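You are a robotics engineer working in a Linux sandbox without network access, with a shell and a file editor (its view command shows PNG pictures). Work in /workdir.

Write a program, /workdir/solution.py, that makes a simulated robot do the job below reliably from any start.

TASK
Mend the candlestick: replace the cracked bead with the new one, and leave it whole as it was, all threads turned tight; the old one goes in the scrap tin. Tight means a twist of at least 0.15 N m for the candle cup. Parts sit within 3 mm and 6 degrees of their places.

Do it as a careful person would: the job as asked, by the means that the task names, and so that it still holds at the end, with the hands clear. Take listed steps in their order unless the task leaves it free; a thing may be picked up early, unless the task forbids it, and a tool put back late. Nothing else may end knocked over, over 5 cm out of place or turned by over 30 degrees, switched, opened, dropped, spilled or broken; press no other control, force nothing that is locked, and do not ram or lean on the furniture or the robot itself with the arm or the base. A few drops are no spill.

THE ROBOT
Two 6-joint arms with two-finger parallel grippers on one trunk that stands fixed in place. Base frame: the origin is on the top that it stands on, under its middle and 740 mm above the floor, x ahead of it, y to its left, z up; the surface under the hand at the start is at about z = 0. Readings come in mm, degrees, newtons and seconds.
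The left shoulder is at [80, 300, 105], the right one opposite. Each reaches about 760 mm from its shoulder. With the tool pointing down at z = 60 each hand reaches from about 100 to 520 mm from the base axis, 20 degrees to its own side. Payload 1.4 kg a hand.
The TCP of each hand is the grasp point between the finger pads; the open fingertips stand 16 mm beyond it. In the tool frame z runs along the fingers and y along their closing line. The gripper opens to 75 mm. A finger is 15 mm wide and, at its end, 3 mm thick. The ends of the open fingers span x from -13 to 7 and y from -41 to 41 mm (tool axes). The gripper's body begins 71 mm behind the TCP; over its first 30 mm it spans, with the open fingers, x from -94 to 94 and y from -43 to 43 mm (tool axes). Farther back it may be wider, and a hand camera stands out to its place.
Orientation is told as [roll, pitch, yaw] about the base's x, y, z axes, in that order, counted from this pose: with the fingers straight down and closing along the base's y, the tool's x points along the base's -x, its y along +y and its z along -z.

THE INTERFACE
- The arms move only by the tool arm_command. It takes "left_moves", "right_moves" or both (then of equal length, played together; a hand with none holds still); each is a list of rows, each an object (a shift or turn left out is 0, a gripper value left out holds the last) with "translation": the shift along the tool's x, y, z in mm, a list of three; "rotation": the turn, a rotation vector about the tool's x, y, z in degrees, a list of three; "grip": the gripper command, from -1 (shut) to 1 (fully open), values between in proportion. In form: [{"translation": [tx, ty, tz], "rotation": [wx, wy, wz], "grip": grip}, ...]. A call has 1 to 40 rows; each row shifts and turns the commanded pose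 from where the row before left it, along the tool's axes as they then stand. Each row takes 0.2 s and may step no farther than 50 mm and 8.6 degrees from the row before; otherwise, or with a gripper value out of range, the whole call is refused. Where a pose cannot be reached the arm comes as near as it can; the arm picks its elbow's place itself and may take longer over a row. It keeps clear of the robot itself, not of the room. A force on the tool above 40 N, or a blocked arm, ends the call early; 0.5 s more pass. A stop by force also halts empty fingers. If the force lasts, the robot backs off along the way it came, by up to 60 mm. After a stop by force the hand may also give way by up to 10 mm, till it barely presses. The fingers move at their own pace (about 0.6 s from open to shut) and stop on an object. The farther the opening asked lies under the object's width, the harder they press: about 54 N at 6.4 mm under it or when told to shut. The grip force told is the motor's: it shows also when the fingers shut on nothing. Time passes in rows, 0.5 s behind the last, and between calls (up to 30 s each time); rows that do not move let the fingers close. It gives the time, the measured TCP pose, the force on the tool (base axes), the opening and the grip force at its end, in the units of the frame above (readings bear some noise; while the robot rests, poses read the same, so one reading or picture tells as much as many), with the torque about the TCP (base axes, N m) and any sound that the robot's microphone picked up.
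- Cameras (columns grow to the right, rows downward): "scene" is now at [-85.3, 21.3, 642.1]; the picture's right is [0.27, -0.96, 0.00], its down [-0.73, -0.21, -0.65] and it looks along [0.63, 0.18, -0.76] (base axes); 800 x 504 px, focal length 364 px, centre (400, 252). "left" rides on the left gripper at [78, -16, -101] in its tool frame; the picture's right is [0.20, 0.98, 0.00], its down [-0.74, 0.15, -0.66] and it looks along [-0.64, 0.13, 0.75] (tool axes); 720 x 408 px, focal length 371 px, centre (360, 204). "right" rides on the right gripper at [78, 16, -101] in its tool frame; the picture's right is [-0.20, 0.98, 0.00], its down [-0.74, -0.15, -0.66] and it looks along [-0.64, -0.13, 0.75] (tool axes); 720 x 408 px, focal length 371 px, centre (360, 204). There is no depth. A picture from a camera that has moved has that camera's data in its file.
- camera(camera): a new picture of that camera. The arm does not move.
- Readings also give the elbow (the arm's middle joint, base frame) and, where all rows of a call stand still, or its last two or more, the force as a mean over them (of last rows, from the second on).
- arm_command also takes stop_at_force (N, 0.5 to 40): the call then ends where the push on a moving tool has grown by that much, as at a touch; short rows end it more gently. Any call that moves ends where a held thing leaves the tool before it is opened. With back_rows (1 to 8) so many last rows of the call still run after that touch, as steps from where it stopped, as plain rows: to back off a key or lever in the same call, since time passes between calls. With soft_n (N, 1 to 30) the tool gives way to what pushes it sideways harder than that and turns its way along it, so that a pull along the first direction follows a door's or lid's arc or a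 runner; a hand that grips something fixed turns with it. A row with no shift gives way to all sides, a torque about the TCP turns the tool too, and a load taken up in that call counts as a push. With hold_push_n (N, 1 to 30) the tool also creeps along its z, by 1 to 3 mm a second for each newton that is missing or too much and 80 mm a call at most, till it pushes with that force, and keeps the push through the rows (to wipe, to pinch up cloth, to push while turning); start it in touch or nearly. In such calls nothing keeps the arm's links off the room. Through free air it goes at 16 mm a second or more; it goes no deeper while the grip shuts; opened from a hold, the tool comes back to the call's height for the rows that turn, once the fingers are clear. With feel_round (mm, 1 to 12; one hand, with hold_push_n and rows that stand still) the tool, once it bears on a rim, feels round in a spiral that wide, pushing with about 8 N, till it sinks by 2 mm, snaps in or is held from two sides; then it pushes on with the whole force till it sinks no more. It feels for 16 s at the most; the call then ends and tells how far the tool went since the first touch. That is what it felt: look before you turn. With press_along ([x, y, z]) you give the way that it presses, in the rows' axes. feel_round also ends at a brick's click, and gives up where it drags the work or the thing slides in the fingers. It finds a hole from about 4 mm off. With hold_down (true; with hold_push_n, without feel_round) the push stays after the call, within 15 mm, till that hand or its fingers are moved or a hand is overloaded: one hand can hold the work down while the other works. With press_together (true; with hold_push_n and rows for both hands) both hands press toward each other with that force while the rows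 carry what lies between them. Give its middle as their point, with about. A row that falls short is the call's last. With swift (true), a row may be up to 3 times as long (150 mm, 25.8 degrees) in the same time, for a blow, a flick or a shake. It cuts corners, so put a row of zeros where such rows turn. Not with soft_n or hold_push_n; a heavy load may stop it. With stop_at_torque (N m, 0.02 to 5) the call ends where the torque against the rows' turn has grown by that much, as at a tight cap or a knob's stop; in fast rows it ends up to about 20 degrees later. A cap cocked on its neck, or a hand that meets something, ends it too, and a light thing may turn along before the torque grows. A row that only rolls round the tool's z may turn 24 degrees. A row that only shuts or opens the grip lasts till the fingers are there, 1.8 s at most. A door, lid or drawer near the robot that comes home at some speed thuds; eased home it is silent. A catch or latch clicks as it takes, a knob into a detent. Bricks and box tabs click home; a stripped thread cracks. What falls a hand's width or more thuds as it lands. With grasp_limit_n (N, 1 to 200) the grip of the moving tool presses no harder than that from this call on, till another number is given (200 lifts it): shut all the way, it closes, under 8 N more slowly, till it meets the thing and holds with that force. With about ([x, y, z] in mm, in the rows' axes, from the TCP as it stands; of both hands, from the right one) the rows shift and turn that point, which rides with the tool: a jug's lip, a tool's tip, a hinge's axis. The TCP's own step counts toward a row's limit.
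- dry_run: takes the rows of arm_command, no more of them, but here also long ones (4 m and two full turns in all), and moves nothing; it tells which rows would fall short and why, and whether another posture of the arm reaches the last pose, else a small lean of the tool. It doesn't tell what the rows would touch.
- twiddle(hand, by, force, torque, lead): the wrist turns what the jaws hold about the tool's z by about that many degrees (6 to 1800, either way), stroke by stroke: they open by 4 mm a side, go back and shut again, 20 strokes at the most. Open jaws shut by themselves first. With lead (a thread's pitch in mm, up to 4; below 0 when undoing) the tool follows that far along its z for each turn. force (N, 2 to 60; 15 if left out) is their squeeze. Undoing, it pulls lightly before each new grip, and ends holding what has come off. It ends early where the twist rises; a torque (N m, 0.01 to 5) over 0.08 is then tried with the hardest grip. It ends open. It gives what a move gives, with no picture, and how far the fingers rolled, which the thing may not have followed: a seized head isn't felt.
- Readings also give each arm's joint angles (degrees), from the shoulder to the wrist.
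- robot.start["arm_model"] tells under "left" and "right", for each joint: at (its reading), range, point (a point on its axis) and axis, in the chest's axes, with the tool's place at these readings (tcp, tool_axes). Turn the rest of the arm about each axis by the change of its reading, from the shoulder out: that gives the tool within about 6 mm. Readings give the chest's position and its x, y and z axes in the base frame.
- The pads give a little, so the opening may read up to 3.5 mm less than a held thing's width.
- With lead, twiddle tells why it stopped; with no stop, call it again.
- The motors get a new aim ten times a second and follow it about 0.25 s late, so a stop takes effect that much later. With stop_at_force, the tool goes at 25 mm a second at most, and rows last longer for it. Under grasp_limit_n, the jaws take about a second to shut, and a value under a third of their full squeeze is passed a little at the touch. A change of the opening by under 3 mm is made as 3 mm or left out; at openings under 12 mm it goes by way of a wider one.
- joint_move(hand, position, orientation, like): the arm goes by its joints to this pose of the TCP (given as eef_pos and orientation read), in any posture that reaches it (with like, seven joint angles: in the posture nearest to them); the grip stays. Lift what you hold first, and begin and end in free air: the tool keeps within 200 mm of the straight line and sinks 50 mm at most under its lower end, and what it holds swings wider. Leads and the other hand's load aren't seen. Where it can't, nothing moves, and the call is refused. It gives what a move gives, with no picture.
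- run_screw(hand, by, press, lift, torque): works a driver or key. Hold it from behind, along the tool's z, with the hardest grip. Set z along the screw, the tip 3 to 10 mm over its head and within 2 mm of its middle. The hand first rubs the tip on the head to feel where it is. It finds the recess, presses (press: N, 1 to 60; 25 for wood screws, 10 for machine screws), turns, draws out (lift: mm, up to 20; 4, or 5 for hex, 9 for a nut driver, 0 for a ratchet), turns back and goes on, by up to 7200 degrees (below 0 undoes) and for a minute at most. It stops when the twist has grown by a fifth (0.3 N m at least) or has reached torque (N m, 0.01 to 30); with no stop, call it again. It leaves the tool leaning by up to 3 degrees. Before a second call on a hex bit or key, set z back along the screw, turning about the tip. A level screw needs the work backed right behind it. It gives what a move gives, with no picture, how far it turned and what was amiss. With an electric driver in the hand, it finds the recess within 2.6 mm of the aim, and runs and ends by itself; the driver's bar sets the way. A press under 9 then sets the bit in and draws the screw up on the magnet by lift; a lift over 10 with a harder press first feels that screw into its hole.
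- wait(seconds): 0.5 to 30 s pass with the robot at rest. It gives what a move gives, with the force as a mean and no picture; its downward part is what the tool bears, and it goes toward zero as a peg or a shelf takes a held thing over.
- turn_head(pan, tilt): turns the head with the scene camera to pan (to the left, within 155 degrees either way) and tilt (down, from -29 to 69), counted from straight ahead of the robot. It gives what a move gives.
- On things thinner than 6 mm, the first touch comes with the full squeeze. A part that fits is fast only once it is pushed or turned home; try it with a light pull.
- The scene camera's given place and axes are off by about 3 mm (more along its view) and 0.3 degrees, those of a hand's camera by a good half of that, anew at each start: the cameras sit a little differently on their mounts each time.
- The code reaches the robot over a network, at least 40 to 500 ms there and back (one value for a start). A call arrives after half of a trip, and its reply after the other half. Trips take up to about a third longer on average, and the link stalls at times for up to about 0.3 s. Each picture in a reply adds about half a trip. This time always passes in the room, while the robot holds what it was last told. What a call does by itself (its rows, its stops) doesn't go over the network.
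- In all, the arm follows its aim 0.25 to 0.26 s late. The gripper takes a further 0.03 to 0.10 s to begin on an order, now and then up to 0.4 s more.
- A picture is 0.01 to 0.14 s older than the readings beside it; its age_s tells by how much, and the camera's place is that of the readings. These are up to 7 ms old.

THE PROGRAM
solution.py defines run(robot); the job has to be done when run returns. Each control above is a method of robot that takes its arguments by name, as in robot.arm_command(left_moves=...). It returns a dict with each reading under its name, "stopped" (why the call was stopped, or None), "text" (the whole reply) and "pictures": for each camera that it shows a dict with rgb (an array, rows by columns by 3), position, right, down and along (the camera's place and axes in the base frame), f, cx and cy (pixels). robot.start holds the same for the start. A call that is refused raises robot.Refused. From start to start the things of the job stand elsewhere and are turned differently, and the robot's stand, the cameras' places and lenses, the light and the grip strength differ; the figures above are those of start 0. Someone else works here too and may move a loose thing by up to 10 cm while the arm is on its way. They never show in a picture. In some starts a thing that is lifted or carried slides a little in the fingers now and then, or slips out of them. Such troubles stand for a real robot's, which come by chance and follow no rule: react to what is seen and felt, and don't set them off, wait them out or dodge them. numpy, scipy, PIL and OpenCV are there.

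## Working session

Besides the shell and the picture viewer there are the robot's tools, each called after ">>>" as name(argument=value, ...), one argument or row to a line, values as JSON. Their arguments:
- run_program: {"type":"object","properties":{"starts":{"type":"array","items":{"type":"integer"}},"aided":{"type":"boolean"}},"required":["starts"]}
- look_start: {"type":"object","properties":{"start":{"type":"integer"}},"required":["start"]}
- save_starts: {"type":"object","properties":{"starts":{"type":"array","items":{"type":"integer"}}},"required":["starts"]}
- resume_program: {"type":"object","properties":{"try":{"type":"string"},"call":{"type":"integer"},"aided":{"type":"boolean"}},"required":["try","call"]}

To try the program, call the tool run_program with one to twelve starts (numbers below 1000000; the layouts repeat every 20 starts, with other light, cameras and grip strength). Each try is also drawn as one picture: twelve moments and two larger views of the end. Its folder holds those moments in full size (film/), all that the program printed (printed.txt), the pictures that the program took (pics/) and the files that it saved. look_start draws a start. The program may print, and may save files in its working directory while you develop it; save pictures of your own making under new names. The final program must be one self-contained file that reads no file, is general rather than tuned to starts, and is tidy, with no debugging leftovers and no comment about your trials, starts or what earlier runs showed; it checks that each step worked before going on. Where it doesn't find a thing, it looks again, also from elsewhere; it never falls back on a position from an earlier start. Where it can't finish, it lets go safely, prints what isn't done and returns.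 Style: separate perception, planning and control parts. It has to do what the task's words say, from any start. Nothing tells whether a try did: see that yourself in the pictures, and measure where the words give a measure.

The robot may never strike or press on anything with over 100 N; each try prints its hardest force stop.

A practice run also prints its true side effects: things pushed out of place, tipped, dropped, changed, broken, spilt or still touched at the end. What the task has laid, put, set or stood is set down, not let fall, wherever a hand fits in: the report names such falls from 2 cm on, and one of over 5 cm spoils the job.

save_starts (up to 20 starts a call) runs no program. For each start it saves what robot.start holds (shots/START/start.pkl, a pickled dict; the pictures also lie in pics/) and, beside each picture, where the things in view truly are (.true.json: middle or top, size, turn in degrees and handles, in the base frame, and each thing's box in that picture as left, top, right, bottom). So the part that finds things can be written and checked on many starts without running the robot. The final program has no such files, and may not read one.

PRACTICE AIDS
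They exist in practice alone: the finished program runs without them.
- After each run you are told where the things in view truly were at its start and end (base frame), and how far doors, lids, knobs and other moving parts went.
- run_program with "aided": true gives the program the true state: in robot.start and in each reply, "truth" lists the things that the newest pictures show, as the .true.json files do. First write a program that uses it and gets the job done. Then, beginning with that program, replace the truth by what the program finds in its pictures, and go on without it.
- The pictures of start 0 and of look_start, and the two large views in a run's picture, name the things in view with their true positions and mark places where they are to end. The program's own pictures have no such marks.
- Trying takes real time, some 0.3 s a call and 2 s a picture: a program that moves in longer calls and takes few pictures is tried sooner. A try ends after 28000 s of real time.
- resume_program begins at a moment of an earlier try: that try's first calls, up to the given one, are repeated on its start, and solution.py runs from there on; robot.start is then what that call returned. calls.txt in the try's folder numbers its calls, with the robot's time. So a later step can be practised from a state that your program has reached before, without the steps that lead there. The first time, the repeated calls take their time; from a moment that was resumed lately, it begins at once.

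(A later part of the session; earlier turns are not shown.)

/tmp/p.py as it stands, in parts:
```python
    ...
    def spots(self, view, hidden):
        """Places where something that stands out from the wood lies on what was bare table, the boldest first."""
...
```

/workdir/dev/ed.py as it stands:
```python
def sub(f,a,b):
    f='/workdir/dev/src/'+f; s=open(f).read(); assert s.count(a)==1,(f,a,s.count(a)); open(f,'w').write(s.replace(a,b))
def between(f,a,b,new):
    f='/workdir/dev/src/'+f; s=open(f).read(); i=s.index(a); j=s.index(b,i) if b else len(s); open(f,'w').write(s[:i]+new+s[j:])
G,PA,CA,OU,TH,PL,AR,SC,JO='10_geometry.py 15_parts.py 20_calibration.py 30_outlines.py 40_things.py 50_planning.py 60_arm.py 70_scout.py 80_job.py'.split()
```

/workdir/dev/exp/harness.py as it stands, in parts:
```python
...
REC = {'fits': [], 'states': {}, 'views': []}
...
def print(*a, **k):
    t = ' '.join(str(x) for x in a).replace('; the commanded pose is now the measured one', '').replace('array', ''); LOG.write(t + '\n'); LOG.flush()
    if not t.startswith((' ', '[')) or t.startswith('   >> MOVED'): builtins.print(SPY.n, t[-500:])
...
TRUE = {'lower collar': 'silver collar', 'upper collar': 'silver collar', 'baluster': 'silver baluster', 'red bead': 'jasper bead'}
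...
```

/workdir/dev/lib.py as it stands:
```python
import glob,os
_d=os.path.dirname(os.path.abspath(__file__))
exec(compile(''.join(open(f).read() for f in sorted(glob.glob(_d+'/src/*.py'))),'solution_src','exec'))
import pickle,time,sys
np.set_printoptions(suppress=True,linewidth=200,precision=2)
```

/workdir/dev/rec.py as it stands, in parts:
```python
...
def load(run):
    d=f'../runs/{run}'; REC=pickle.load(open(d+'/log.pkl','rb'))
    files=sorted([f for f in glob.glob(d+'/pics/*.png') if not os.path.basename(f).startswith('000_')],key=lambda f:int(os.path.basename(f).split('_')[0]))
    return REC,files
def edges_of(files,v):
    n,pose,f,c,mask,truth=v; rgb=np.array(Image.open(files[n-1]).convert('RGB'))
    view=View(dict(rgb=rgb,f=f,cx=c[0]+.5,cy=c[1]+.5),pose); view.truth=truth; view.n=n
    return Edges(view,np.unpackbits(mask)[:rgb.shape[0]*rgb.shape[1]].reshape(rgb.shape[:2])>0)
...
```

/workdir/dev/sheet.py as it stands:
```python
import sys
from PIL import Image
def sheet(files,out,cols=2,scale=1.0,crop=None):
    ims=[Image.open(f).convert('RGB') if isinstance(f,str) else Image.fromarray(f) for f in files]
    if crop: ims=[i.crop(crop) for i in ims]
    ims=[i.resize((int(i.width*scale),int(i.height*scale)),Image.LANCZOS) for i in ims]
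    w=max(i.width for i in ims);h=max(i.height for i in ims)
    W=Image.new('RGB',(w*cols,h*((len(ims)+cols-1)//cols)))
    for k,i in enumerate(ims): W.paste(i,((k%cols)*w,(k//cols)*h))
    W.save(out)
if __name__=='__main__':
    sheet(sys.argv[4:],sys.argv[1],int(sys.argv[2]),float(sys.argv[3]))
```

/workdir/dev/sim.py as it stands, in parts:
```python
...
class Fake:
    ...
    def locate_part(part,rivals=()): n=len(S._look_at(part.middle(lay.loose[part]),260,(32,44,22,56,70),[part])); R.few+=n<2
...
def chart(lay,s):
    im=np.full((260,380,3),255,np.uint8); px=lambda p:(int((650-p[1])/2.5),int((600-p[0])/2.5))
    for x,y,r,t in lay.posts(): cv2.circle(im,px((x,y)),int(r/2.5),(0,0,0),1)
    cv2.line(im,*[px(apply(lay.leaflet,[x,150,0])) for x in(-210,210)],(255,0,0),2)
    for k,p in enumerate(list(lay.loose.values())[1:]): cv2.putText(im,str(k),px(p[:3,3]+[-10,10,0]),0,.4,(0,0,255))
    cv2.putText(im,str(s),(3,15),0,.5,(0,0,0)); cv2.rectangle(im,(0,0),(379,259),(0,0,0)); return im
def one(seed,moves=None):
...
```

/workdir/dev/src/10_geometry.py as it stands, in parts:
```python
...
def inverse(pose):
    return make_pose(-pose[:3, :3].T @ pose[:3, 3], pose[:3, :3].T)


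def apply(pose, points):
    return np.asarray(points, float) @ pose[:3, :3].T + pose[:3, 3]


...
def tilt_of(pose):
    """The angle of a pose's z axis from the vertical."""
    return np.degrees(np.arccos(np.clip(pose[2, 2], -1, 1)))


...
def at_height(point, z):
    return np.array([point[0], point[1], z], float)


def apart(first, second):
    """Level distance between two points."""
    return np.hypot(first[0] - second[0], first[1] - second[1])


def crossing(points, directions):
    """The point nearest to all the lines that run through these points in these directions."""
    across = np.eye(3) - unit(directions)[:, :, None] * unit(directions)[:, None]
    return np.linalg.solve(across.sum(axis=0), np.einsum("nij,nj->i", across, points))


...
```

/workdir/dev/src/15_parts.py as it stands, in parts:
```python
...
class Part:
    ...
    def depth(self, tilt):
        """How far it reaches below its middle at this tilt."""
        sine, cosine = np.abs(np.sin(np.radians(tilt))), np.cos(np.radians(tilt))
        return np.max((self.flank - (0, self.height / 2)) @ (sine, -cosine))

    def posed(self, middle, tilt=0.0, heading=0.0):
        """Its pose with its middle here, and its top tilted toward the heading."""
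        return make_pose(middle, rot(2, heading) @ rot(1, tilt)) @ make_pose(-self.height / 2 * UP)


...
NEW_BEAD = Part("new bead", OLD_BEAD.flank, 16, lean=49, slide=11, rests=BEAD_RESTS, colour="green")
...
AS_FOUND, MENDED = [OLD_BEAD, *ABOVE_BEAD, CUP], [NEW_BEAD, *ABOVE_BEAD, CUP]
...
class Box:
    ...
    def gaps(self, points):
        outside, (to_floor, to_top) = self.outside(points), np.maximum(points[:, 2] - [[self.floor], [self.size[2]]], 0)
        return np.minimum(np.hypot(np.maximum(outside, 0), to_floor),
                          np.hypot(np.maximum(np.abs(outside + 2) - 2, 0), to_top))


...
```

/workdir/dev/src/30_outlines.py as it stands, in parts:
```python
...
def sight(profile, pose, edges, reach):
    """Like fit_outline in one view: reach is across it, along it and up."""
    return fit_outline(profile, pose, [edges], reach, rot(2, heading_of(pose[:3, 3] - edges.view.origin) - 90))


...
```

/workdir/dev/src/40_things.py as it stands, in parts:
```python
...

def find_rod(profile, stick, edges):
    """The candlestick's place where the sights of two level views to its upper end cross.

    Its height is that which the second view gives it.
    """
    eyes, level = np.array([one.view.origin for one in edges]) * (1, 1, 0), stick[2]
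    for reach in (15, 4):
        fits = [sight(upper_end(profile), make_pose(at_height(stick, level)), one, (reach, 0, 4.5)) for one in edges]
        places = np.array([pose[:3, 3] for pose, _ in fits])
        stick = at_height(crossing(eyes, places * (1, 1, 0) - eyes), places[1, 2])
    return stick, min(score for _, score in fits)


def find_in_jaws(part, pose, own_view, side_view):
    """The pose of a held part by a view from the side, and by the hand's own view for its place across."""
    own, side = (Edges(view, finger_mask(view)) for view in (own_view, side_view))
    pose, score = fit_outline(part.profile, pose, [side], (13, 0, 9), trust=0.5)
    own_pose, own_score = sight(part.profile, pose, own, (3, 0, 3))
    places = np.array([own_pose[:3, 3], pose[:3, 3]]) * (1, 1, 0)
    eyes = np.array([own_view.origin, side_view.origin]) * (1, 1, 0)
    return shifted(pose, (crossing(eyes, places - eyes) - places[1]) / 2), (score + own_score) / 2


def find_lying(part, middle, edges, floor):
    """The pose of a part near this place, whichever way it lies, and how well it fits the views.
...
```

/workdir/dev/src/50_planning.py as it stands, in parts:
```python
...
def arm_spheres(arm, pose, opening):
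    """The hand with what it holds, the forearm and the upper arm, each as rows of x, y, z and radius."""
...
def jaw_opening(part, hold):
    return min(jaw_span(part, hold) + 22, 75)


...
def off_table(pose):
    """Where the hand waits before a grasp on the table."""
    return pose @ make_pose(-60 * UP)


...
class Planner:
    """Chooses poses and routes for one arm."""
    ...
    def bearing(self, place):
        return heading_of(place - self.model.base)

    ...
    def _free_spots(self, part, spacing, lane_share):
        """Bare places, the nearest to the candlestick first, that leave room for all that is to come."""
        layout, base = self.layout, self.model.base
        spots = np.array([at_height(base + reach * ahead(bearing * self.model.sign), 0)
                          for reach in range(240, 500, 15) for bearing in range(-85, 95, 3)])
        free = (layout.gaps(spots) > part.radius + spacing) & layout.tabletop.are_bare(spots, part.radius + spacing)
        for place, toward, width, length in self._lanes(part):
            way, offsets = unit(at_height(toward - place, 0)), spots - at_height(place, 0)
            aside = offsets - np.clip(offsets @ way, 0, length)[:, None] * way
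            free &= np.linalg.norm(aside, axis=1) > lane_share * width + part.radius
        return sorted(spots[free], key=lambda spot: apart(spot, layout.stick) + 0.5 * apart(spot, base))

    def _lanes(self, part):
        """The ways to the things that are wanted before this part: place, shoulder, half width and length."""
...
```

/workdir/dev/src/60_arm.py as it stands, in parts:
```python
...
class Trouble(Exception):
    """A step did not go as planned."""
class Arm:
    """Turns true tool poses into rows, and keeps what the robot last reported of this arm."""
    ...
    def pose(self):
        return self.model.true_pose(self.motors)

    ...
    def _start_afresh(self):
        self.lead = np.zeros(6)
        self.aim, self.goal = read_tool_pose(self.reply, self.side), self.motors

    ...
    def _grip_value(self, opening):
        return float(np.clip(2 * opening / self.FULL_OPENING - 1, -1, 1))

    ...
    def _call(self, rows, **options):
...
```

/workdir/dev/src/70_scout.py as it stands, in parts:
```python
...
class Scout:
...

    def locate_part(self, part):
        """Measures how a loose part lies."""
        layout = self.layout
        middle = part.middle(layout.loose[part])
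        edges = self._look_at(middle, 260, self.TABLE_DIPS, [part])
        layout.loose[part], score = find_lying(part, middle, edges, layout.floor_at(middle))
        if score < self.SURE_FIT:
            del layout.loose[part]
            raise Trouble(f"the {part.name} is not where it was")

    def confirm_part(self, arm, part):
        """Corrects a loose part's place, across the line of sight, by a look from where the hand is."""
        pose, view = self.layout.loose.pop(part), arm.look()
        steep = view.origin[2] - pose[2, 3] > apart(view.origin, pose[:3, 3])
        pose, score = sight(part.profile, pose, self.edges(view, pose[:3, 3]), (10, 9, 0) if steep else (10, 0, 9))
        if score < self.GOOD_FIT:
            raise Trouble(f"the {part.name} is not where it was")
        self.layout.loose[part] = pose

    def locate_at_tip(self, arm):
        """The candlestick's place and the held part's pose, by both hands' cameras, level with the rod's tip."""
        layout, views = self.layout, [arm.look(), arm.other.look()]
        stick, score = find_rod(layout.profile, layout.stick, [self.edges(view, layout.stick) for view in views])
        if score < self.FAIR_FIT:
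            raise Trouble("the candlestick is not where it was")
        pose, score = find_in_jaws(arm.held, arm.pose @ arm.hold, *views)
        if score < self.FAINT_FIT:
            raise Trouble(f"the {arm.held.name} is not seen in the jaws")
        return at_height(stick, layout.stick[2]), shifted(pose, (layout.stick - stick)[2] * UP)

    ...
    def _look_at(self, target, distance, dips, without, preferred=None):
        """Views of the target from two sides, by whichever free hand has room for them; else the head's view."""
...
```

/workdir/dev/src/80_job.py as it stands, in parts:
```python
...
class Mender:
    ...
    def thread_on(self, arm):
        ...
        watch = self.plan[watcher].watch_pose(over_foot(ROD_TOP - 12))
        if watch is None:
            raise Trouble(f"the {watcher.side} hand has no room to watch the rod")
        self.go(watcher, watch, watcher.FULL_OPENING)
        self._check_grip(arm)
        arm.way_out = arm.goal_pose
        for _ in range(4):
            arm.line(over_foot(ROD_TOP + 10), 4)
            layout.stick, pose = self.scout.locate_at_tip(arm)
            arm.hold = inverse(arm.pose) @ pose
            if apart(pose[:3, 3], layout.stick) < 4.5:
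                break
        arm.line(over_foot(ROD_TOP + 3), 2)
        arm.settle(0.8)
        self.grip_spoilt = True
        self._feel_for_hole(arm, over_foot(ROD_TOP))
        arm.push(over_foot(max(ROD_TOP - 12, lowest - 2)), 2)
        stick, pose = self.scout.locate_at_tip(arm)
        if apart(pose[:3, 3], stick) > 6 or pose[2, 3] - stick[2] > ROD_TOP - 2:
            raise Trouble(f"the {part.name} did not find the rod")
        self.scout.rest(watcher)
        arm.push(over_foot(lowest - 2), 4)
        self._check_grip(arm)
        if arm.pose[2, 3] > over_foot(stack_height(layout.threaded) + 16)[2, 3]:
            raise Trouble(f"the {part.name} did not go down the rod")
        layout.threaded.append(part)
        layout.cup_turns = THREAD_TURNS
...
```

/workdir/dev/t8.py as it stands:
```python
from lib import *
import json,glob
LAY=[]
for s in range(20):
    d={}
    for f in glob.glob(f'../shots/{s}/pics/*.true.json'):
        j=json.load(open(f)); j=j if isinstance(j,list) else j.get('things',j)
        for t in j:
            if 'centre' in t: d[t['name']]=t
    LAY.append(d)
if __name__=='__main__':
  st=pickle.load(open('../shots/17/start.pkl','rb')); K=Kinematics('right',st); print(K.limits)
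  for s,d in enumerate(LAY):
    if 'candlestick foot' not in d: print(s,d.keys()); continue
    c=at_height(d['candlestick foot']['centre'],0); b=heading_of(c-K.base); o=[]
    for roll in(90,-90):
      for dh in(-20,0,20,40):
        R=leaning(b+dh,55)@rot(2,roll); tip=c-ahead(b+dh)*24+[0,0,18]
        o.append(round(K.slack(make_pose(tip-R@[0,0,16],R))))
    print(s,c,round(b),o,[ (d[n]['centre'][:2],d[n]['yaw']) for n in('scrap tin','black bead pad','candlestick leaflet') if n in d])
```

View /tmp/o.png

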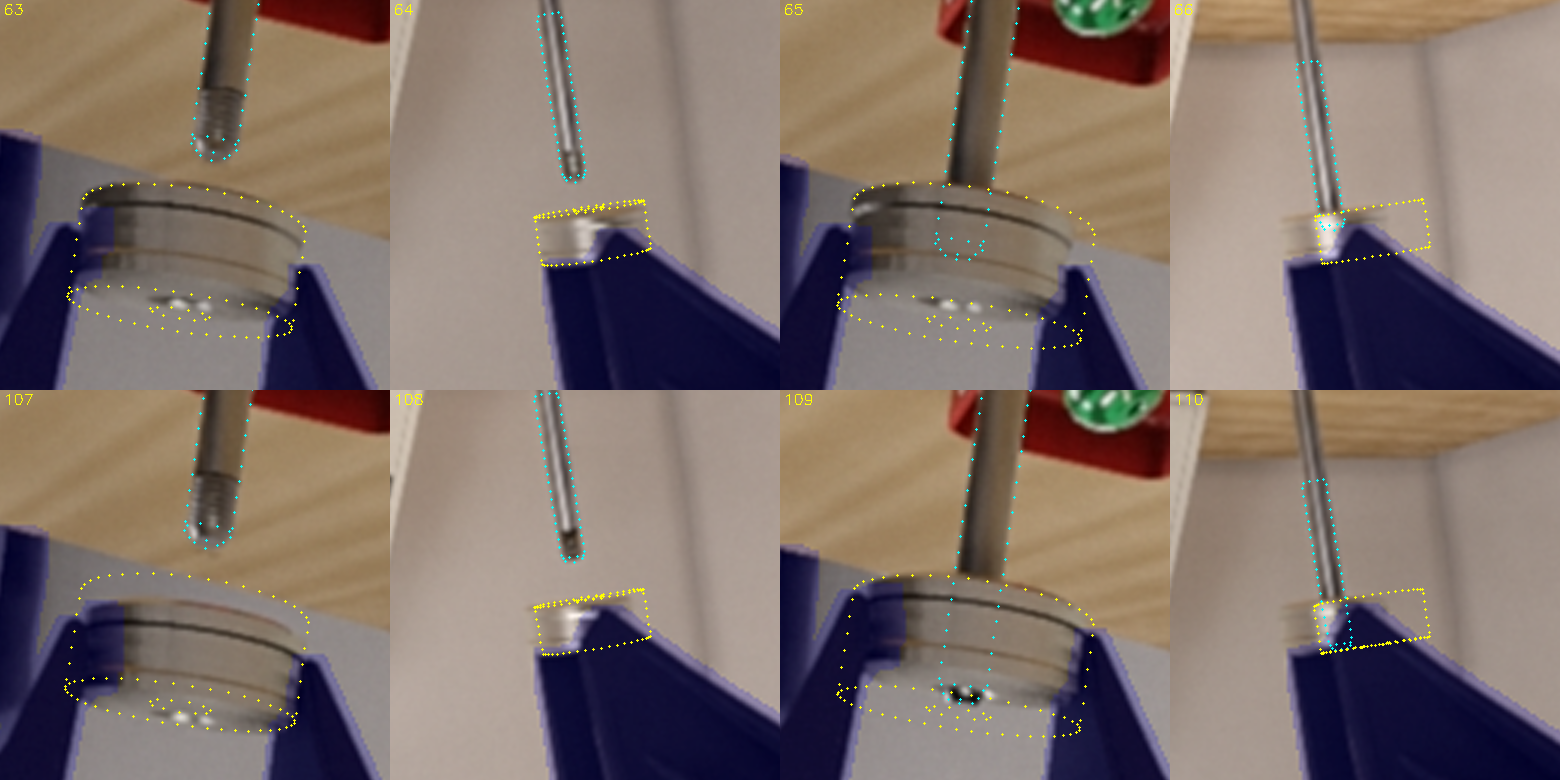

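```bash
cd /workdir; cat > dev/t49.py <<'E'
from rec import *
import glob
rows=[]
for d in sorted(glob.glob('../runs/0[34]*/log.pkl')):
    run=d.split('/')[2]
    if run<'036': continue
    try: REC,files=load(run)
    except Exception as e: continue
    F=REC['fits']
    for i,f in enumerate(F):
        if f['who']!='find_in_jaws' or tuple(f['reach'])!=(13,0,9) or f['guess'][2,3]>171: continue
        own=F[i+1]; name=[a[2] for a in f['arms'] if a[2]][0]; part={p.name:p for p in AS_FOUND+[NEW_BEAD]}[name]
        r=[g for g in F[max(0,i-2):i] if g['who']=='find_rod']
        if len(r)<2: continue
        eyes=np.array([g['views'][0][1][:3,3] for g in r])*(1,1,0); pl=np.array([g['pose'][:3,3] for g in r])
        stick=at_height(crossing(eyes,pl*(1,1,0)-eyes),pl[1,2])
        ts=[t for v in (f,own) for t in v['views'][0][5] if 'centre' in t]
        foot=[t for t in ts if 'foot' in t['name']]; t=f['truth']
        if not foot or not t: continue
        true=np.subtract(t['centre'],foot[0]['centre'])[:2]; tz=t['centre'][2]-part.height/2-170
        es=[edges_of(files,g['views'][0]) for g in (f,own)]
        g=f['guess'].copy(); g[:2,3]=stick[:2]
        sc=[]
        for e in es:
            P,s=sight(part.profile,g,e,(2.5,0,7)); sc.append(s)
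        # the same 8 mm beside
        print(run,f['views'][0][0],name[:10],'true',true,round(tz),'free %.2f %.2f off %.0f'%(f['score'],own['score'],apart(f['pose'][:3,3],stick)),'axis %.2f %.2f'%tuple(sc),'guessoff %.0f'%apart(f['guess'][:3,3],stick))
E
dev/py t49.py > /tmp/t49.txt; wc -l /tmp/t49.txt; python - <<'E'
import re
for l in open('/tmp/t49.txt'):
    m=re.search(r'true \[(.*?)\] (\S+) free (\S+) (\S+) off (\S+) axis (\S+) (\S+)',l)
    t=[float(x) for x in m[1].split()]; off=(t[0]**2+t[1]**2)**.5
    if off>3 or float(m[2])>-2 or float(m[5])>4 or float(m[6])<0.2 or float(m[6])<.8*float(m[3]): print(l.strip())
E
```

```text
117 /tmp/t49.txt
042_start31 71 baluster true [-1.  1.] -8 free 0.14 0.36 off 1 axis 0.14 0.36 guessoff 3
042_start31 103 candle cup true [ 1. -1.] -4 free 0.19 0.19 off 2 axis 0.13 0.19 guessoff 3
042_start32 76 baluster true [-2.  1.] -8 free 0.08 0.34 off 4 axis 0.07 0.34 guessoff 3
042_start32 95 upper coll true [0. 0.] -12 free 0.17 0.26 off 1 axis 0.17 0.30 guessoff 1
042_start34 122 candle cup true [ 1. -1.] -4 free 0.22 0.20 off 2 axis 0.12 0.19 guessoff 3
042_start36 223 baluster true [ 3. -3.] -1 free 0.09 0.16 off 2 axis 0.09 0.16 guessoff 2
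042_start37 71 baluster true [-1.  1.] -13 free 0.10 0.34 off 2 axis 0.09 0.35 guessoff 3
043_start40 82 baluster true [-1.  1.] -12 free 0.18 0.34 off 2 axis 0.18 0.37 guessoff 2
043_start41 82 baluster true [-1.  1.] -14 free 0.14 0.27 off 3 axis 0.15 0.32 guessoff 3
043_start44 72 baluster true [0. 1.] -8 free 0.13 0.34 off 2 axis 0.13 0.37 guessoff 2
043_start44 114 candle cup true [ 2. -5.] -1 free 0.29 0.00 off 2 axis 0.25 0.14 guessoff 5
044_start35 66 lower coll true [0. 0.] -11 free 0.22 0.20 off 10 axis 0.18 0.25 guessoff 0
044_start35 76 lower coll true [0. 0.] -12 free 0.22 0.20 off 10 axis 0.16 0.22 guessoff 2
044_start35 86 lower coll true [ 0. -1.] -9 free 0.21 0.18 off 10 axis 0.13 0.15 guessoff 1
044_start35 98 lower coll true [0. 0.] -11 free 0.18 0.20 off 10 axis 0.14 0.25 guessoff 1
044_start35 110 lower coll true [0. 0.] -14 free 0.17 0.21 off 10 axis 0.16 0.26 guessoff 3
044_start35 122 lower coll true [0. 0.] -13 free 0.16 0.22 off 2 axis 0.16 0.22 guessoff 1
044_start35 132 baluster true [0. 0.] -11 free 0.14 0.36 off 0 axis 0.14 0.36 guessoff 1
044_start41 72 baluster true [0. 2.] -15 free 0.11 0.28 off 4 axis 0.09 0.31 guessoff 4
```

```bash
cd /workdir; cat dev/ed.py; cat dev/sim.py; cat dev/simall.sh
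```

```text
def sub(f,a,b):
    f='/workdir/dev/src/'+f; s=open(f).read(); assert s.count(a)==1,(f,a,s.count(a)); open(f,'w').write(s.replace(a,b))
def between(f,a,b,new):
    f='/workdir/dev/src/'+f; s=open(f).read(); i=s.index(a); j=s.index(b,i) if b else len(s); open(f,'w').write(s[:i]+new+s[j:])
G,PA,CA,OU,TH,PL,AR,SC,JO='10_geometry.py 15_parts.py 20_calibration.py 30_outlines.py 40_things.py 50_planning.py 60_arm.py 70_scout.py 80_job.py'.split()
"""Offline planner test: a kinematic robot, with perception replaced by the layout's truth."""
from t8 import *
import traceback
class Fake:
    class Refused(Exception): pass
    def __init__(s,seed):
        s.start=dict(pickle.load(open(f'../shots/{seed%20}/start.pkl','rb'))); s.r=dict(s.start,stopped=None,text=''); s.calls=0; s.rows=0; s.pics=0
        s.P={k:read_tool_pose(s.start,k) for k in('left','right')}; s.M=None; s.turn=0
    def arm_command(s,left_moves=None,right_moves=None,**kw):
        k='left' if left_moves else 'right'; s.calls+=1; r=dict(s.r,stopped=None); h0=heading_of(s.P[k][:3,2])
        for row in left_moves or right_moves:
            s.rows+=1; s.P[k]=s.P[k]@make_pose(row.get('translation',[0,0,0]),from_rotvec(row.get('rotation',[0,0,0])))
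            if 'grip' in row: r[k+'_grip_width']=(row['grip']+1)*37.5+(10 if 'grasp_limit_n' in kw else 0)
        r['left_wrist_torque']=[0,0,.4*(s.turn>1460)]
        if 'stop_at_torque' in kw:
            s.turn+=abs(h0-heading_of(s.P[k][:3,2]))
            if s.turn>1460: r['stopped']='torque'
        r[k+'_eef_pos']=s.P[k][:3,3]; r[k+'_orientation']=Rotation.from_matrix(s.P[k][:3,:3]@FINGERS_DOWN).as_euler('xyz',degrees=True); s.r=r; return r
def world(seed,moves=None):
    d=LAY[seed%20]; R=Fake(seed); M=Mender(R); S=M.scout; lay=M.layout; t=d['candlestick leaflet']
    lay.leaflet=make_pose(t['centre'],rot(2,t['yaw']+90)@rot(1,30)@np.array([[0,0,1],[-1,0,0],[0,-1,0.]]))
    T=lay.tabletop; T.bare[:]=(T.points[...,1]<(535 if seed%20==9 else 620))&(T.points[...,0]<640)&(T.points[...,0]>-50)
    g=lambda n,z=0: at_height(d[n]['centre'],z)+(moves or {}).get(n,0)
    lay.loose[NEW_BEAD]=make_pose(g('black bead pad',8)); lay.stick=g('candlestick foot'); lay.tin,lay.pad=[replace(b,place=g(n),heading=d[n]['yaw']) for b,n in((TIN,'scrap tin'),(PAD,'black bead pad'))]
    def look(a): R.pics+=1; return type('V',(),dict(origin=apply(a.pose,a.model.mount[:3,3])))
    lay.wall=T.left_edge(); M.calibrated=M.surveyed=True; S.finds_in_tin=lambda:True
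    for a in S.arms:
        a.look=lambda a=a:look(a); a.friction=a.FRICTION=np.full(6,1e-3); a.BACKLASH=np.zeros(6); a._give=lambda m:np.full(6,1e-6)
        a.move(S.plan[a].swing(a.goal_pose,S.plan[a].high_pose(35)))
    S.edges=lambda *v:None
    def locate_part(part,rivals=()): n=len(S._look_at(part.middle(lay.loose[part]),260,(32,44,22,56,70),[part])); R.few+=n<2
    R.few=0; S.locate_part=locate_part; S.locate_tin=lambda:None; S.locate_at_tip=lambda a:(lay.stick,a.pose@a.hold); S._scene_view=lambda:None; M._feel_for_hole=lambda a,p:None
    return R,M
fit_outline=lambda prof,pose,*a,**k:(pose,.6); sight=fit_outline; sits_on_rod=shows_tin=lambda *a:True
import lib
for n in('fit_outline','sight','sits_on_rod','shows_tin'): setattr(lib,n,globals()[n])
def chart(lay,s):
    im=np.full((260,380,3),255,np.uint8); px=lambda p:(int((650-p[1])/2.5),int((600-p[0])/2.5))
    for x,y,r,t in lay.posts(): cv2.circle(im,px((x,y)),int(r/2.5),(0,0,0),1)
    cv2.line(im,*[px(apply(lay.leaflet,[x,150,0])) for x in(-210,210)],(255,0,0),2)
    for k,p in enumerate(list(lay.loose.values())[1:]): cv2.putText(im,str(k),px(p[:3,3]+[-10,10,0]),0,.4,(0,0,255))
    cv2.putText(im,str(s),(3,15),0,.5,(0,0,0)); cv2.rectangle(im,(0,0),(379,259),(0,0,0)); return im
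def one(seed,moves=None):
    R,M=world(seed,moves); t0=time.time(); notes=[]; slow=[]; R.tm={}
    for a,p in M.plan.items():
        def wrap(p=p,f=p.route,w=p.watch_pose,st=p.stroke):
            def route(g,o):
                t=time.time(); r=f(g,o); slow.append((round(time.time()-t,1),len(r or []),(round(min(p.gaps([g],o)[0],99)),sys._getframe(2).f_code.co_name))); return r
            def watch(o):
                r=w(o)
                if sys._getframe(1).f_code.co_name=='thread_on': notes.append(None if r is None else round(heading_of(r[:3,2])-heading_of(o[:3,2])))
                return r
            def stroke():
                r=st(); notes.append(r and ('stroke',round(r[1]-r[0]))); return r
            p.route,p.watch_pose,p.stroke=route,watch,stroke
            for nm in ('parking_pose','table_grip'):
                def timed(*a,f=getattr(p,nm),nm=nm):
                    t=time.time(); r=f(*a); R.tm[nm]=max(R.tm.get(nm,0),round(time.time()-t,1)); return r
                setattr(p,nm,timed)
        wrap()
    try:
        M.scout.locate_stick(); n=0
        while not M.done:
            M.next_step(); n+=1; assert n<60
            if M.scrapped and not hasattr(M,'im'): M.im=chart(M.layout,seed); cv2.imwrite(f'/tmp/lay{seed}.png',M.im)
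        res='ok'
    except Trouble as e: res=f'FAIL {e} threaded {len(M.layout.threaded)} '+' '.join(f.name for f in traceback.extract_tb(e.__traceback__)[2:4])
    print(seed,M.layout.stick[:2],res,R.calls,R.rows,R.pics,'few',R.few,notes,'slowest',max(slow or [0]),'legs',max([s[1] for s in slow]+[0]),'gap',min([s[2] for s in slow]+[(99,'')]),R.tm,round(time.time()-t0),flush=True)
if __name__=='__main__':
    for s in map(int,sys.argv[1:]): one(s)
(OMP_NUM_THREADS=1 python sim.py 0 1 2 3 4 5 6 7 8 9 > /tmp/s1 2>&1 &  OMP_NUM_THREADS=1 python sim.py 10 11 12 13 14 15 16 17 18 19 > /tmp/s2 2>&1; wait); cat /tmp/s1 /tmp/s2
```

```bash
cd /workdir/dev; python - <<'E'
from ed import *
sub(TH,'def find_in_jaws(part, pose, own_view, side_view):','def find_in_jaws(part, pose, own_view, side_view, reach):')
sub(TH,'[side], (13, 0, 9), trust=0.5)','[side], (reach, 0, 9), trust=0.5)')
sub(SC,'def locate_at_tip(self, arm):','def locate_at_tip(self, arm, reach):')
sub(SC,'arm.pose @ arm.hold, *views)','arm.pose @ arm.hold, *views, reach)')
sub(JO,'layout.stick, pose = self.scout.locate_at_tip(arm)','layout.stick, pose = self.scout.locate_at_tip(arm, reach=13)')
sub(JO,'        stick, pose = self.scout.locate_at_tip(arm)','        stick, pose = self.scout.locate_at_tip(arm, reach=5)')
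sub(JO,'if apart(pose[:3, 3], stick) > 6 or','if apart(pose[:3, 3], stick) > 8 or')
between(SC,'    def locate_part(self, part):','    def confirm_part','''    def locate_part(self, part):
        """Measures how a loose part lies, taking it to be at the level at which the hand has known it."""
        loose = self.layout.loose
        middle = part.middle(loose[part])
        edges = self._look_at(middle, 260, self.TABLE_DIPS, [part])
        loose[part], score = find_lying(part, middle, edges, middle[2] - part.depth(tilt_of(loose[part])))
        if score < self.SURE_FIT:
            del loose[part]
            raise Trouble(f"the {part.name} is not where it was")

''')
E
sed -i 's/S.locate_at_tip=lambda a:/S.locate_at_tip=lambda a,reach:/' sim.py
python - <<'E'
s=open('/workdir/dev/sim.py').read()
s=s.replace("M.im=chart(M.layout,seed);","M.im=chart(M.layout,seed); R.tm['spots']=[(round(M.plan[M.left].bearing(p[:3,3])),round(apart(p[:3,3],M.left.model.base))) for p in list(M.layout.loose.values())[1:]];")
open('/workdir/dev/sim.py','w').write(s)
E
bash simall.sh | sed 's/\[(.stroke.*slowest//' | cut -c1-260
```

```text
0 [310. 150.] ok 379 3310 53 few 0  (0.3, 2, (38, 'take_from_rod')) legs 2 gap (19, '_look_at') {'parking_pose': 0.1, 'spots': [(-10, 345), (-43, 435), (-4, 420), (32, 315), (-16, 420), (47, 315)], 'table_grip': 0.2} 9
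1 [226. -52.] ok 393 3305 53 few 0  (0.2, 2, (97, 'rest')) legs 2 gap (8, '_pick_up') {'parking_pose': 0.2, 'spots': [(-43, 330), (-1, 330), (-49, 420), (-52, 495), (-37, 405), (17, 315)], 'table_grip': 0.2} 10
2 [193. 152.] ok 387 3463 49 few 0  (0.5, 3, (41, 'take_from_rod')) legs 3 gap (17, '_pick_up') {'parking_pose': 0.1, 'spots': [(-19, 285), (-4, 345), (-25, 360), (-37, 435), (32, 300), (8, 405)], 'table_grip': 0.2} 11
3 [127. 107.] ok 403 3746 51 few 1  (0.7, 3, (40, 'take_from_rod')) legs 3 gap (17, '_look_at') {'parking_pose': 0.3, 'spots': [(-43, 285), (-25, 315), (-7, 315), (8, 345), (-46, 375), (23, 360)], 'table_grip': 0.3} 14
4 [243.  39.] ok 380 3260 53 few 0  (0.4, 2, (29, 'park')) legs 2 gap (17, '_look_at') {'parking_pose': 0.2, 'spots': [(-37, 375), (-28, 450), (-7, 345), (8, 315), (-40, 465), (2, 405)], 'table_grip': 0.3} 13
5 [313. 192.] ok 381 3366 53 few 0  (0.3, 2, (45, 'park')) legs 2 gap (19, '_pick_up') {'parking_pose': 0.4, 'spots': [(-40, 405), (23, 315), (41, 315), (-46, 480), (-7, 360), (26, 405)], 'table_grip': 0.3} 14
6 [342. 126.] ok 378 3258 52 few 1  (0.2, 2, (68, '_look_at')) legs 2 gap (18, '_look_at') {'parking_pose': 0.2, 'spots': [(-13, 390), (17, 315), (-40, 480), (14, 405), (-79, 300), (35, 315)], 'table_grip': 0.3} 12
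7 [318. 116.] ok 377 3302 52 few 1  (0.4, 2, (27, 'thread_on')) legs 2 gap (17, '_look_at') {'parking_pose': 0.3, 'spots': [(-16, 375), (-43, 495), (20, 315), (35, 315), (-79, 285), (23, 390)], 'table_grip': 0.3} 14
8 [206. 147.] ok 389 3471 49 few 0  (0.8, 3, (41, 'take_from_rod')) legs 3 gap (16, 'thread_on') {'parking_pose': 0.2, 'spots': [(11, 285), (-55, 420), (-28, 420), (5, 360), (-40, 435), (29, 315)], 'table_grip': 0.3} 17
9 [168.  94.] ok 379 3534 49 few 0  (0.3, 3, (40, 'take_from_rod')) legs 3 gap (14, '_reach_for_cup') {'parking_pose': 0.3, 'spots': [(-7, 285), (-19, 375), (-46, 450), (-61, 465), (11, 300), (2, 375)], 'table_grip': 0.3} 13
10 [179.  68.] ok 406 3494 57 few 0  (0.4, 2, (60, '_look_at')) legs 3 gap (4, '_pick_up') {'parking_pose': 0.1, 'spots': [(-37, 285), (-19, 315), (-46, 360), (-46, 450), (-34, 375), (-4, 360)], 'table_grip': 0.2} 10
11 [202.  73.] ok 390 3407 53 few 0  (0.3, 2, (65, '_look_at')) legs 2 gap (16, '_pick_up') {'parking_pose': 0.1, 'spots': [(-34, 300), (-16, 330), (-40, 375), (-40, 480), (-28, 390), (32, 315)], 'table_grip': 0.3} 11
12 [235.  59.] ok 397 3384 56 few 1  (0.5, 2, (26, '_look_at')) legs 2 gap (3, '_pick_up') {'parking_pose': 0.4, 'spots': [(-31, 300), (-13, 315), (-37, 375), (-25, 375), (5, 330), (20, 360)], 'table_grip': 0.5} 16
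13 [342. 137.] ok 379 3269 52 few 1  (0.2, 3, (48, 'take_from_rod')) legs 3 gap (19, 'park') {'parking_pose': 0.2, 'spots': [(5, 315), (-40, 465), (20, 315), (14, 390), (-79, 300), (35, 315)], 'table_grip': 0.2} 9
14 [294. 161.] ok 390 3403 53 few 0  (0.3, 2, (23, 'thread_on')) legs 2 gap (13, 'park') {'parking_pose': 0.1, 'spots': [(-13, 375), (-43, 420), (-1, 405), (23, 315), (11, 375), (-55, 450)], 'table_grip': 0.3} 13
15 [179.   0.] ok 419 3287 53 few 0  (0.3, 3, (48, 'take_from_rod')) legs 3 gap (15, '_pick_up') {'parking_pose': 0.1, 'spots': [(-43, 285), (-52, 420), (-37, 360), (-43, 495), (-25, 375), (8, 315)], 'table_grip': 0.3} 12
16 [384. 106.] ok 386 3304 51 few 2  (0.5, 3, (56, '_look_at')) legs 3 gap (6, '_pick_up') {'parking_pose': 0.1, 'spots': [(-13, 390), (-1, 450), (-19, 480), (-73, 315), (-40, 495), (17, 330)], 'table_grip': 0.3} 12
17 [280.  71.] ok 379 3249 53 few 0  (0.2, 2, (55, '_look_at')) legs 2 gap (19, '_look_at') {'parking_pose': 0.2, 'spots': [(-28, 375), (5, 345), (-55, 465), (20, 315), (-31, 465), (-4, 450)], 'table_grip': 0.3} 10
18 [390.  93.] ok 379 3291 51 few 2  (0.2, 2, (24, '_look_at')) legs 2 gap (6, '_pick_up') {'parking_pose': 0.1, 'spots': [(-13, 360), (-7, 450), (-19, 450), (-73, 315), (11, 345), (-79, 390)], 'table_grip': 0.2} 8
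19 [322.  50.] ok 393 3329 56 few 1  (0.2, 2, (46, '_look_at')) legs 2 gap (18, '_look_at') {'parking_pose': 0.3, 'spots': [(-22, 330), (35, 315), (-76, 315), (17, 390), (-7, 285), (-52, 495)], 'table_grip': 0.2} 12
```

```bash
cd /workdir/dev; cat > t50.py <<'E'
from sim import *
import sim
_tg=Planner.table_grip
def tg(s,part):
    m,h,hold=_tg(s,part)
    if hold is not None:
        pose=s.layout.loose[part]; tool=part.posed(part.middle(pose),0,h)@inverse(hold); o=jaw_opening(part,hold)
        for nm,P in (('at',tool),('off',off_table(tool))):
            sp=np.vstack(arm_spheres(s.arm,P,o)[:2]); g=s.layout.gaps(sp[:,:3],[part])-sp[:,3]; i=g.argmin()
            gg=s.gaps([P],o,[part])[0]
            if gg<10 and (nm=='off' or g[i]<10): print('  ',part.name,nm,round(m),'offs',round(h-s.bearing(pose[:3,3])),'gap',round(gg,1),round(g[i],1),'sphere',i,apply(inverse(P),sp[i,:3]),sp[i])
    return m,h,hold
Planner.table_grip=tg
for s in map(int,sys.argv[1:]): one(s)
E
./py t50.py 1 10 12 16 | cut -c1-170
```

```text
1 [226. -52.] ok 393 3305 53 few 0 [('stroke', 100), 111, 111, 111, 111, 111, 111, 111, ('stroke', 100)] slowest (0.3, 2, (97, 'rest')) legs 2 gap (8, '_pick_up') {'parki
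   new bead at -14 offs 30 gap 9.5 9.5 sphere 18 [ -1.  -29.7  11. ] [257.66 312.6   22.46   5.  ]
10 [179.  68.] ok 406 3494 57 few 0 [('stroke', 100), 105, 105, 120, 120, 120, 120, 120, ('stroke', 100)] slowest (0.4, 2, (60, '_look_at')) legs 3 gap (4, '_pick_up') {'
   new bead at -15 offs 45 gap 9.5 9.5 sphere 18 [ -1.  -29.7  11. ] [230.91 317.39  22.46   5.  ]
   new bead at 1 offs 15 gap 4.8 4.8 sphere 17 [  86.   -8. -110.] [233.92   3.37  29.17  19.  ]
12 [235.  59.] ok 397 3384 56 few 1 [('stroke', 100), 103, 103, 108, 108, 108, 108, 108, ('stroke', 100)] slowest (0.1, 2, (75, '_look_at')) legs 2 gap (3, '_pick_up') {'
16 [384. 106.] ok 386 3304 51 few 2 [('stroke', 100), 112, 112, 112, 112, 112, 112, 112, ('stroke', 100)] slowest (0.4, 3, (56, '_look_at')) legs 3 gap (6, '_pick_up') {'
```

```bash
cd /workdir/dev; sed -i 's/g=s.layout.gaps(sp\[:,:3\],\[part\])/g=s.layout.gaps(sp[:,:3],[part]*(nm=="at"))/; s/gg=s.gaps(\[P\],o,\[part\])/gg=s.gaps([P],o,[part]*(nm=="at"))/' t50.py; ./py t50.py 1 12 16 | cut -c1-170
```

```text
1 [226. -52.] ok 393 3305 53 few 0 [('stroke', 100), 111, 111, 111, 111, 111, 111, 111, ('stroke', 100)] slowest (0.3, 2, (97, 'rest')) legs 2 gap (8, '_pick_up') {'parki
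   new bead at -15 offs 45 gap 9.5 9.5 sphere 18 [ -1.  -29.7  11. ] [230.91 317.39  22.46   5.  ]
   new bead at 1 offs 15 gap 4.8 4.8 sphere 17 [  86.   -8. -110.] [233.92   3.37  29.17  19.  ]
12 [235.  59.] ok 397 3384 56 few 1 [('stroke', 100), 103, 103, 108, 108, 108, 108, 108, ('stroke', 100)] slowest (0.2, 2, (45, 'park')) legs 2 gap (3, '_pick_up') {'park
16 [384. 106.] ok 386 3304 51 few 2 [('stroke', 100), 112, 112, 112, 112, 112, 112, 112, ('stroke', 100)] slowest (0.6, 3, (56, '_look_at')) legs 3 gap (6, '_pick_up') {'
```

```bash
cd /workdir/dev; python - <<'E'
from ed import *
sub(PL,'''        return sorted(spots[free], key=lambda spot: apart(spot, layout.stick) + 0.5 * apart(spot, base))
''','''        return sorted(spots[free], key=lambda spot: apart(spot, layout.stick) + 0.5 * apart(spot, base)
                      + 10 * max(-55 - self.model.sign * self.bearing(spot), 0))
''')
sub(PL,'"""Bare places, the nearest to the candlestick first, that leave room for all that is to come."""','"""Bare places that leave room for all that is to come: first those near the candlestick, off the trunk."""')
E
bash simall.sh | sed 's/\[(.stroke.*slowest//' | cut -c1-260 | sed 's/.parking_pose.*spots//' | grep -E "^(6|7|13|16|18|19) |FAIL"
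```

```text
6 [342. 126.] ok 380 3280 53 few 0  (0.3, 2, (45, 'park')) legs 2 gap (18, '_look_at') {': [(-13, 390), (17, 315), (-40, 480), (14, 405), (5, 450), (35, 315)], 'table_grip': 0.3} 17
7 [318. 116.] ok 376 3328 53 few 0  (0.4, 2, (27, 'thread_on')) legs 2 gap (17, '_look_at') {': [(-16, 375), (-43, 495), (20, 315), (35, 315), (14, 390), (26, 390)], 'table_grip': 0.3} 13
13 [342. 137.] ok 378 3295 53 few 0  (0.4, 2, (27, 'thread_on')) legs 3 gap (18, '_pick_up') {': [(5, 315), (-40, 465), (20, 315), (14, 390), (35, 300), (29, 375)], 'table_grip': 0.2} 12
16 [384. 106.] ok 385 3328 52 few 1  (0.8, 3, (56, '_look_at')) legs 3 gap (6, '_pick_up') {': [(-13, 390), (-1, 450), (-19, 480), (17, 330), (-40, 495), (32, 315)], 'table_grip': 0.3} 16
18 [390.  93.] ok 375 3240 52 few 1  (0.3, 2, (24, '_look_at')) legs 2 gap (6, '_pick_up') {': [(-13, 360), (-7, 450), (-19, 450), (20, 315), (5, 420), (17, 405)], 'table_grip': 0.3} 11
19 [322.  50.] ok 393 3329 56 few 1  (0.3, 2, (34, 'take_from_rod')) legs 2 gap (18, '_look_at') {': [(-22, 330), (35, 315), (-76, 315), (17, 390), (-7, 285), (-52, 495)], 'table_grip': 0.3} 15
```

```bash
cd /workdir; for d in runs/03[5-9]_* runs/04*; do f=$d/log.txt; [ -f $f ] && awk -v r=$(basename $d) '/^\[/{l=$0} /^SLIP|slipped out/{print r, l, "|", substr($0,1,90)}' $f; done | cut -c1-190
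```

```text
042_start35 [239 560s] put_in_tin right cracked bead | SLIP ['cracked bead'] [259.7, 432.6, 262.5] [([166.0, -318.0, 17.0], 129)]
042_start35 [249 587s] put_in_tin right cracked bead | Trouble: the cracked bead slipped out of the jaws.
042_start36 [194 420s] park left baluster | SLIP ['silver baluster'] [148.7, 13.5, 133.2] [([108.0, 2.0, 20.0], 121)]
043_start40 [189 446s] park left upper collar | SLIP ['silver collar'] [258.1, 544.1, 35.1] [([297.0, 155.0, 70.0], 0), ([221.0, 502.0, 6.
043_start40 [465 1074s] take_from_table candle cup | SLIP ['candle cup'] [435.5, 278.3, 70.5] [([439.0, 276.0, 19.0], 0)]
043_start41 [247 542s] take_from_table new bead | SLIP ['new bead'] [272.2, 219.9, 63.5] [([271.0, 209.0, 22.0], 0)]
043_start41 [491 1022s] thread_on left candle cup | SLIP ['candle cup'] [304.0, 75.0, 177.8] [([272.0, 96.0, 16.0], 84)]
043_start42 [271 685s] take_from_table new bead | SLIP ['new bead'] [364.6, 80.3, 62.9] [([365.0, 85.0, 14.0], 0)]
043_start42 [348 875s] thread_on left lower collar | SLIP ['silver collar'] [454.8, 460.2, 164.0] [([419.0, 510.0, 6.0], 0), ([400.0, 529.0, 6.
044_start36 [372 763s] take_from_table red bead | SLIP [] [141.1, -24.9, 31.5] []
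044_start36 [387 797s] take_from_table red bead | SLIP [] [138.5, -20.3, 30.3] []
044_start36 [432 904s] take_from_table red bead | SLIP [] [134.0, -7.6, 31.4] []
044_start36 [447 940s] take_from_table red bead | SLIP [] [133.0, -6.3, 31.3] []
```

```bash
cd /workdir/dev; cat mk.sh mkr.sh; ls exp; cat > exp/drops.py <<'E'


# ---- practice only: let the held part fall in the middle of some carries
_send = Arm._send
DROP = dict(n=0, at=None, rng=None, last=None)
def _dropping_send(s, commands, opening=None, **options):
    if DROP['rng'] is None:
        DROP['rng'] = np.random.default_rng(int(abs(SPY.start['left_eef_pos'][0]) * 1000 + abs(SPY.start['pictures']['scene']['f']) * 100) + DROP.get('salt', 0))
        DROP['at'] = sorted(DROP['rng'].choice(15, DROP.get('count', 3), replace=False))
    names = [sys._getframe(k).f_code.co_name for k in range(1, 6)]
    if s.held and 'go' in names and names[4] != 'rest' and 'rest' not in names and len(commands) > 5 and s.hold is not DROP['last']:
        DROP['last'] = s.hold; DROP['n'] += 1
        if DROP['n'] - 1 in DROP['at']:
            k = int(DROP['rng'].integers(2, len(commands) - 1)); goal = commands[k]
            rows = []
            _send(s, commands[:k], opening, **options)
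            w = s.opening; s._call([{'grip': s._grip_value(w + 8)}]); s._call([{'grip': s._grip_value(w - 10)}])
            name = TRUE.get(s.held.name, s.held.name); r = SPY.camera(camera='scene')
            print('DROP', s.held.name, s.pose[:3, 3].round(), [(t['centre'], t['tilt']) for t in r.get('truth') or [] if t['name'] == name])
            s.held = None; s._start_afresh(); raise Trouble('dropped')
    return _send(s, commands, opening, **options)
Arm._send = _dropping_send
E
```

```text
#!/bin/bash
cd /workdir/dev; python - "$@" <<'P'
import sys,glob
open('../solution.py','w').write('\n\n'.join(open(f).read() for f in sorted(glob.glob('src/*.py')))+''.join(open(f).read() for f in sys.argv[1:]))
P
#!/bin/bash
# mkr.sh "('027_start3', 155)"  -> harness with resume
cd /workdir/dev; python - "$1" <<'P'
import sys
open('/tmp/h.py','w').write(open('exp/harness.py').read().replace('#RESUME#','RESUME = '+sys.argv[1]))
P
./mk.sh ${2:-} /tmp/h.py
c2.py
common.py
e10.py
e11.py
e12.py
e13.py
e14.py
e15.py
e16.py
e17.py
e18.py
e3.py
e4.py
e5.py
e6.py
e7.py
e8.py
e9.py
hand0.py
harness.py
x_one.py
x_probe.py
x_tight.py
```

```bash
cd /workdir/dev; ./mk.sh exp/harness.py exp/drops.py; python -c "import ast;ast.parse(open('../solution.py').read())"
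```

```text
(no output)
```

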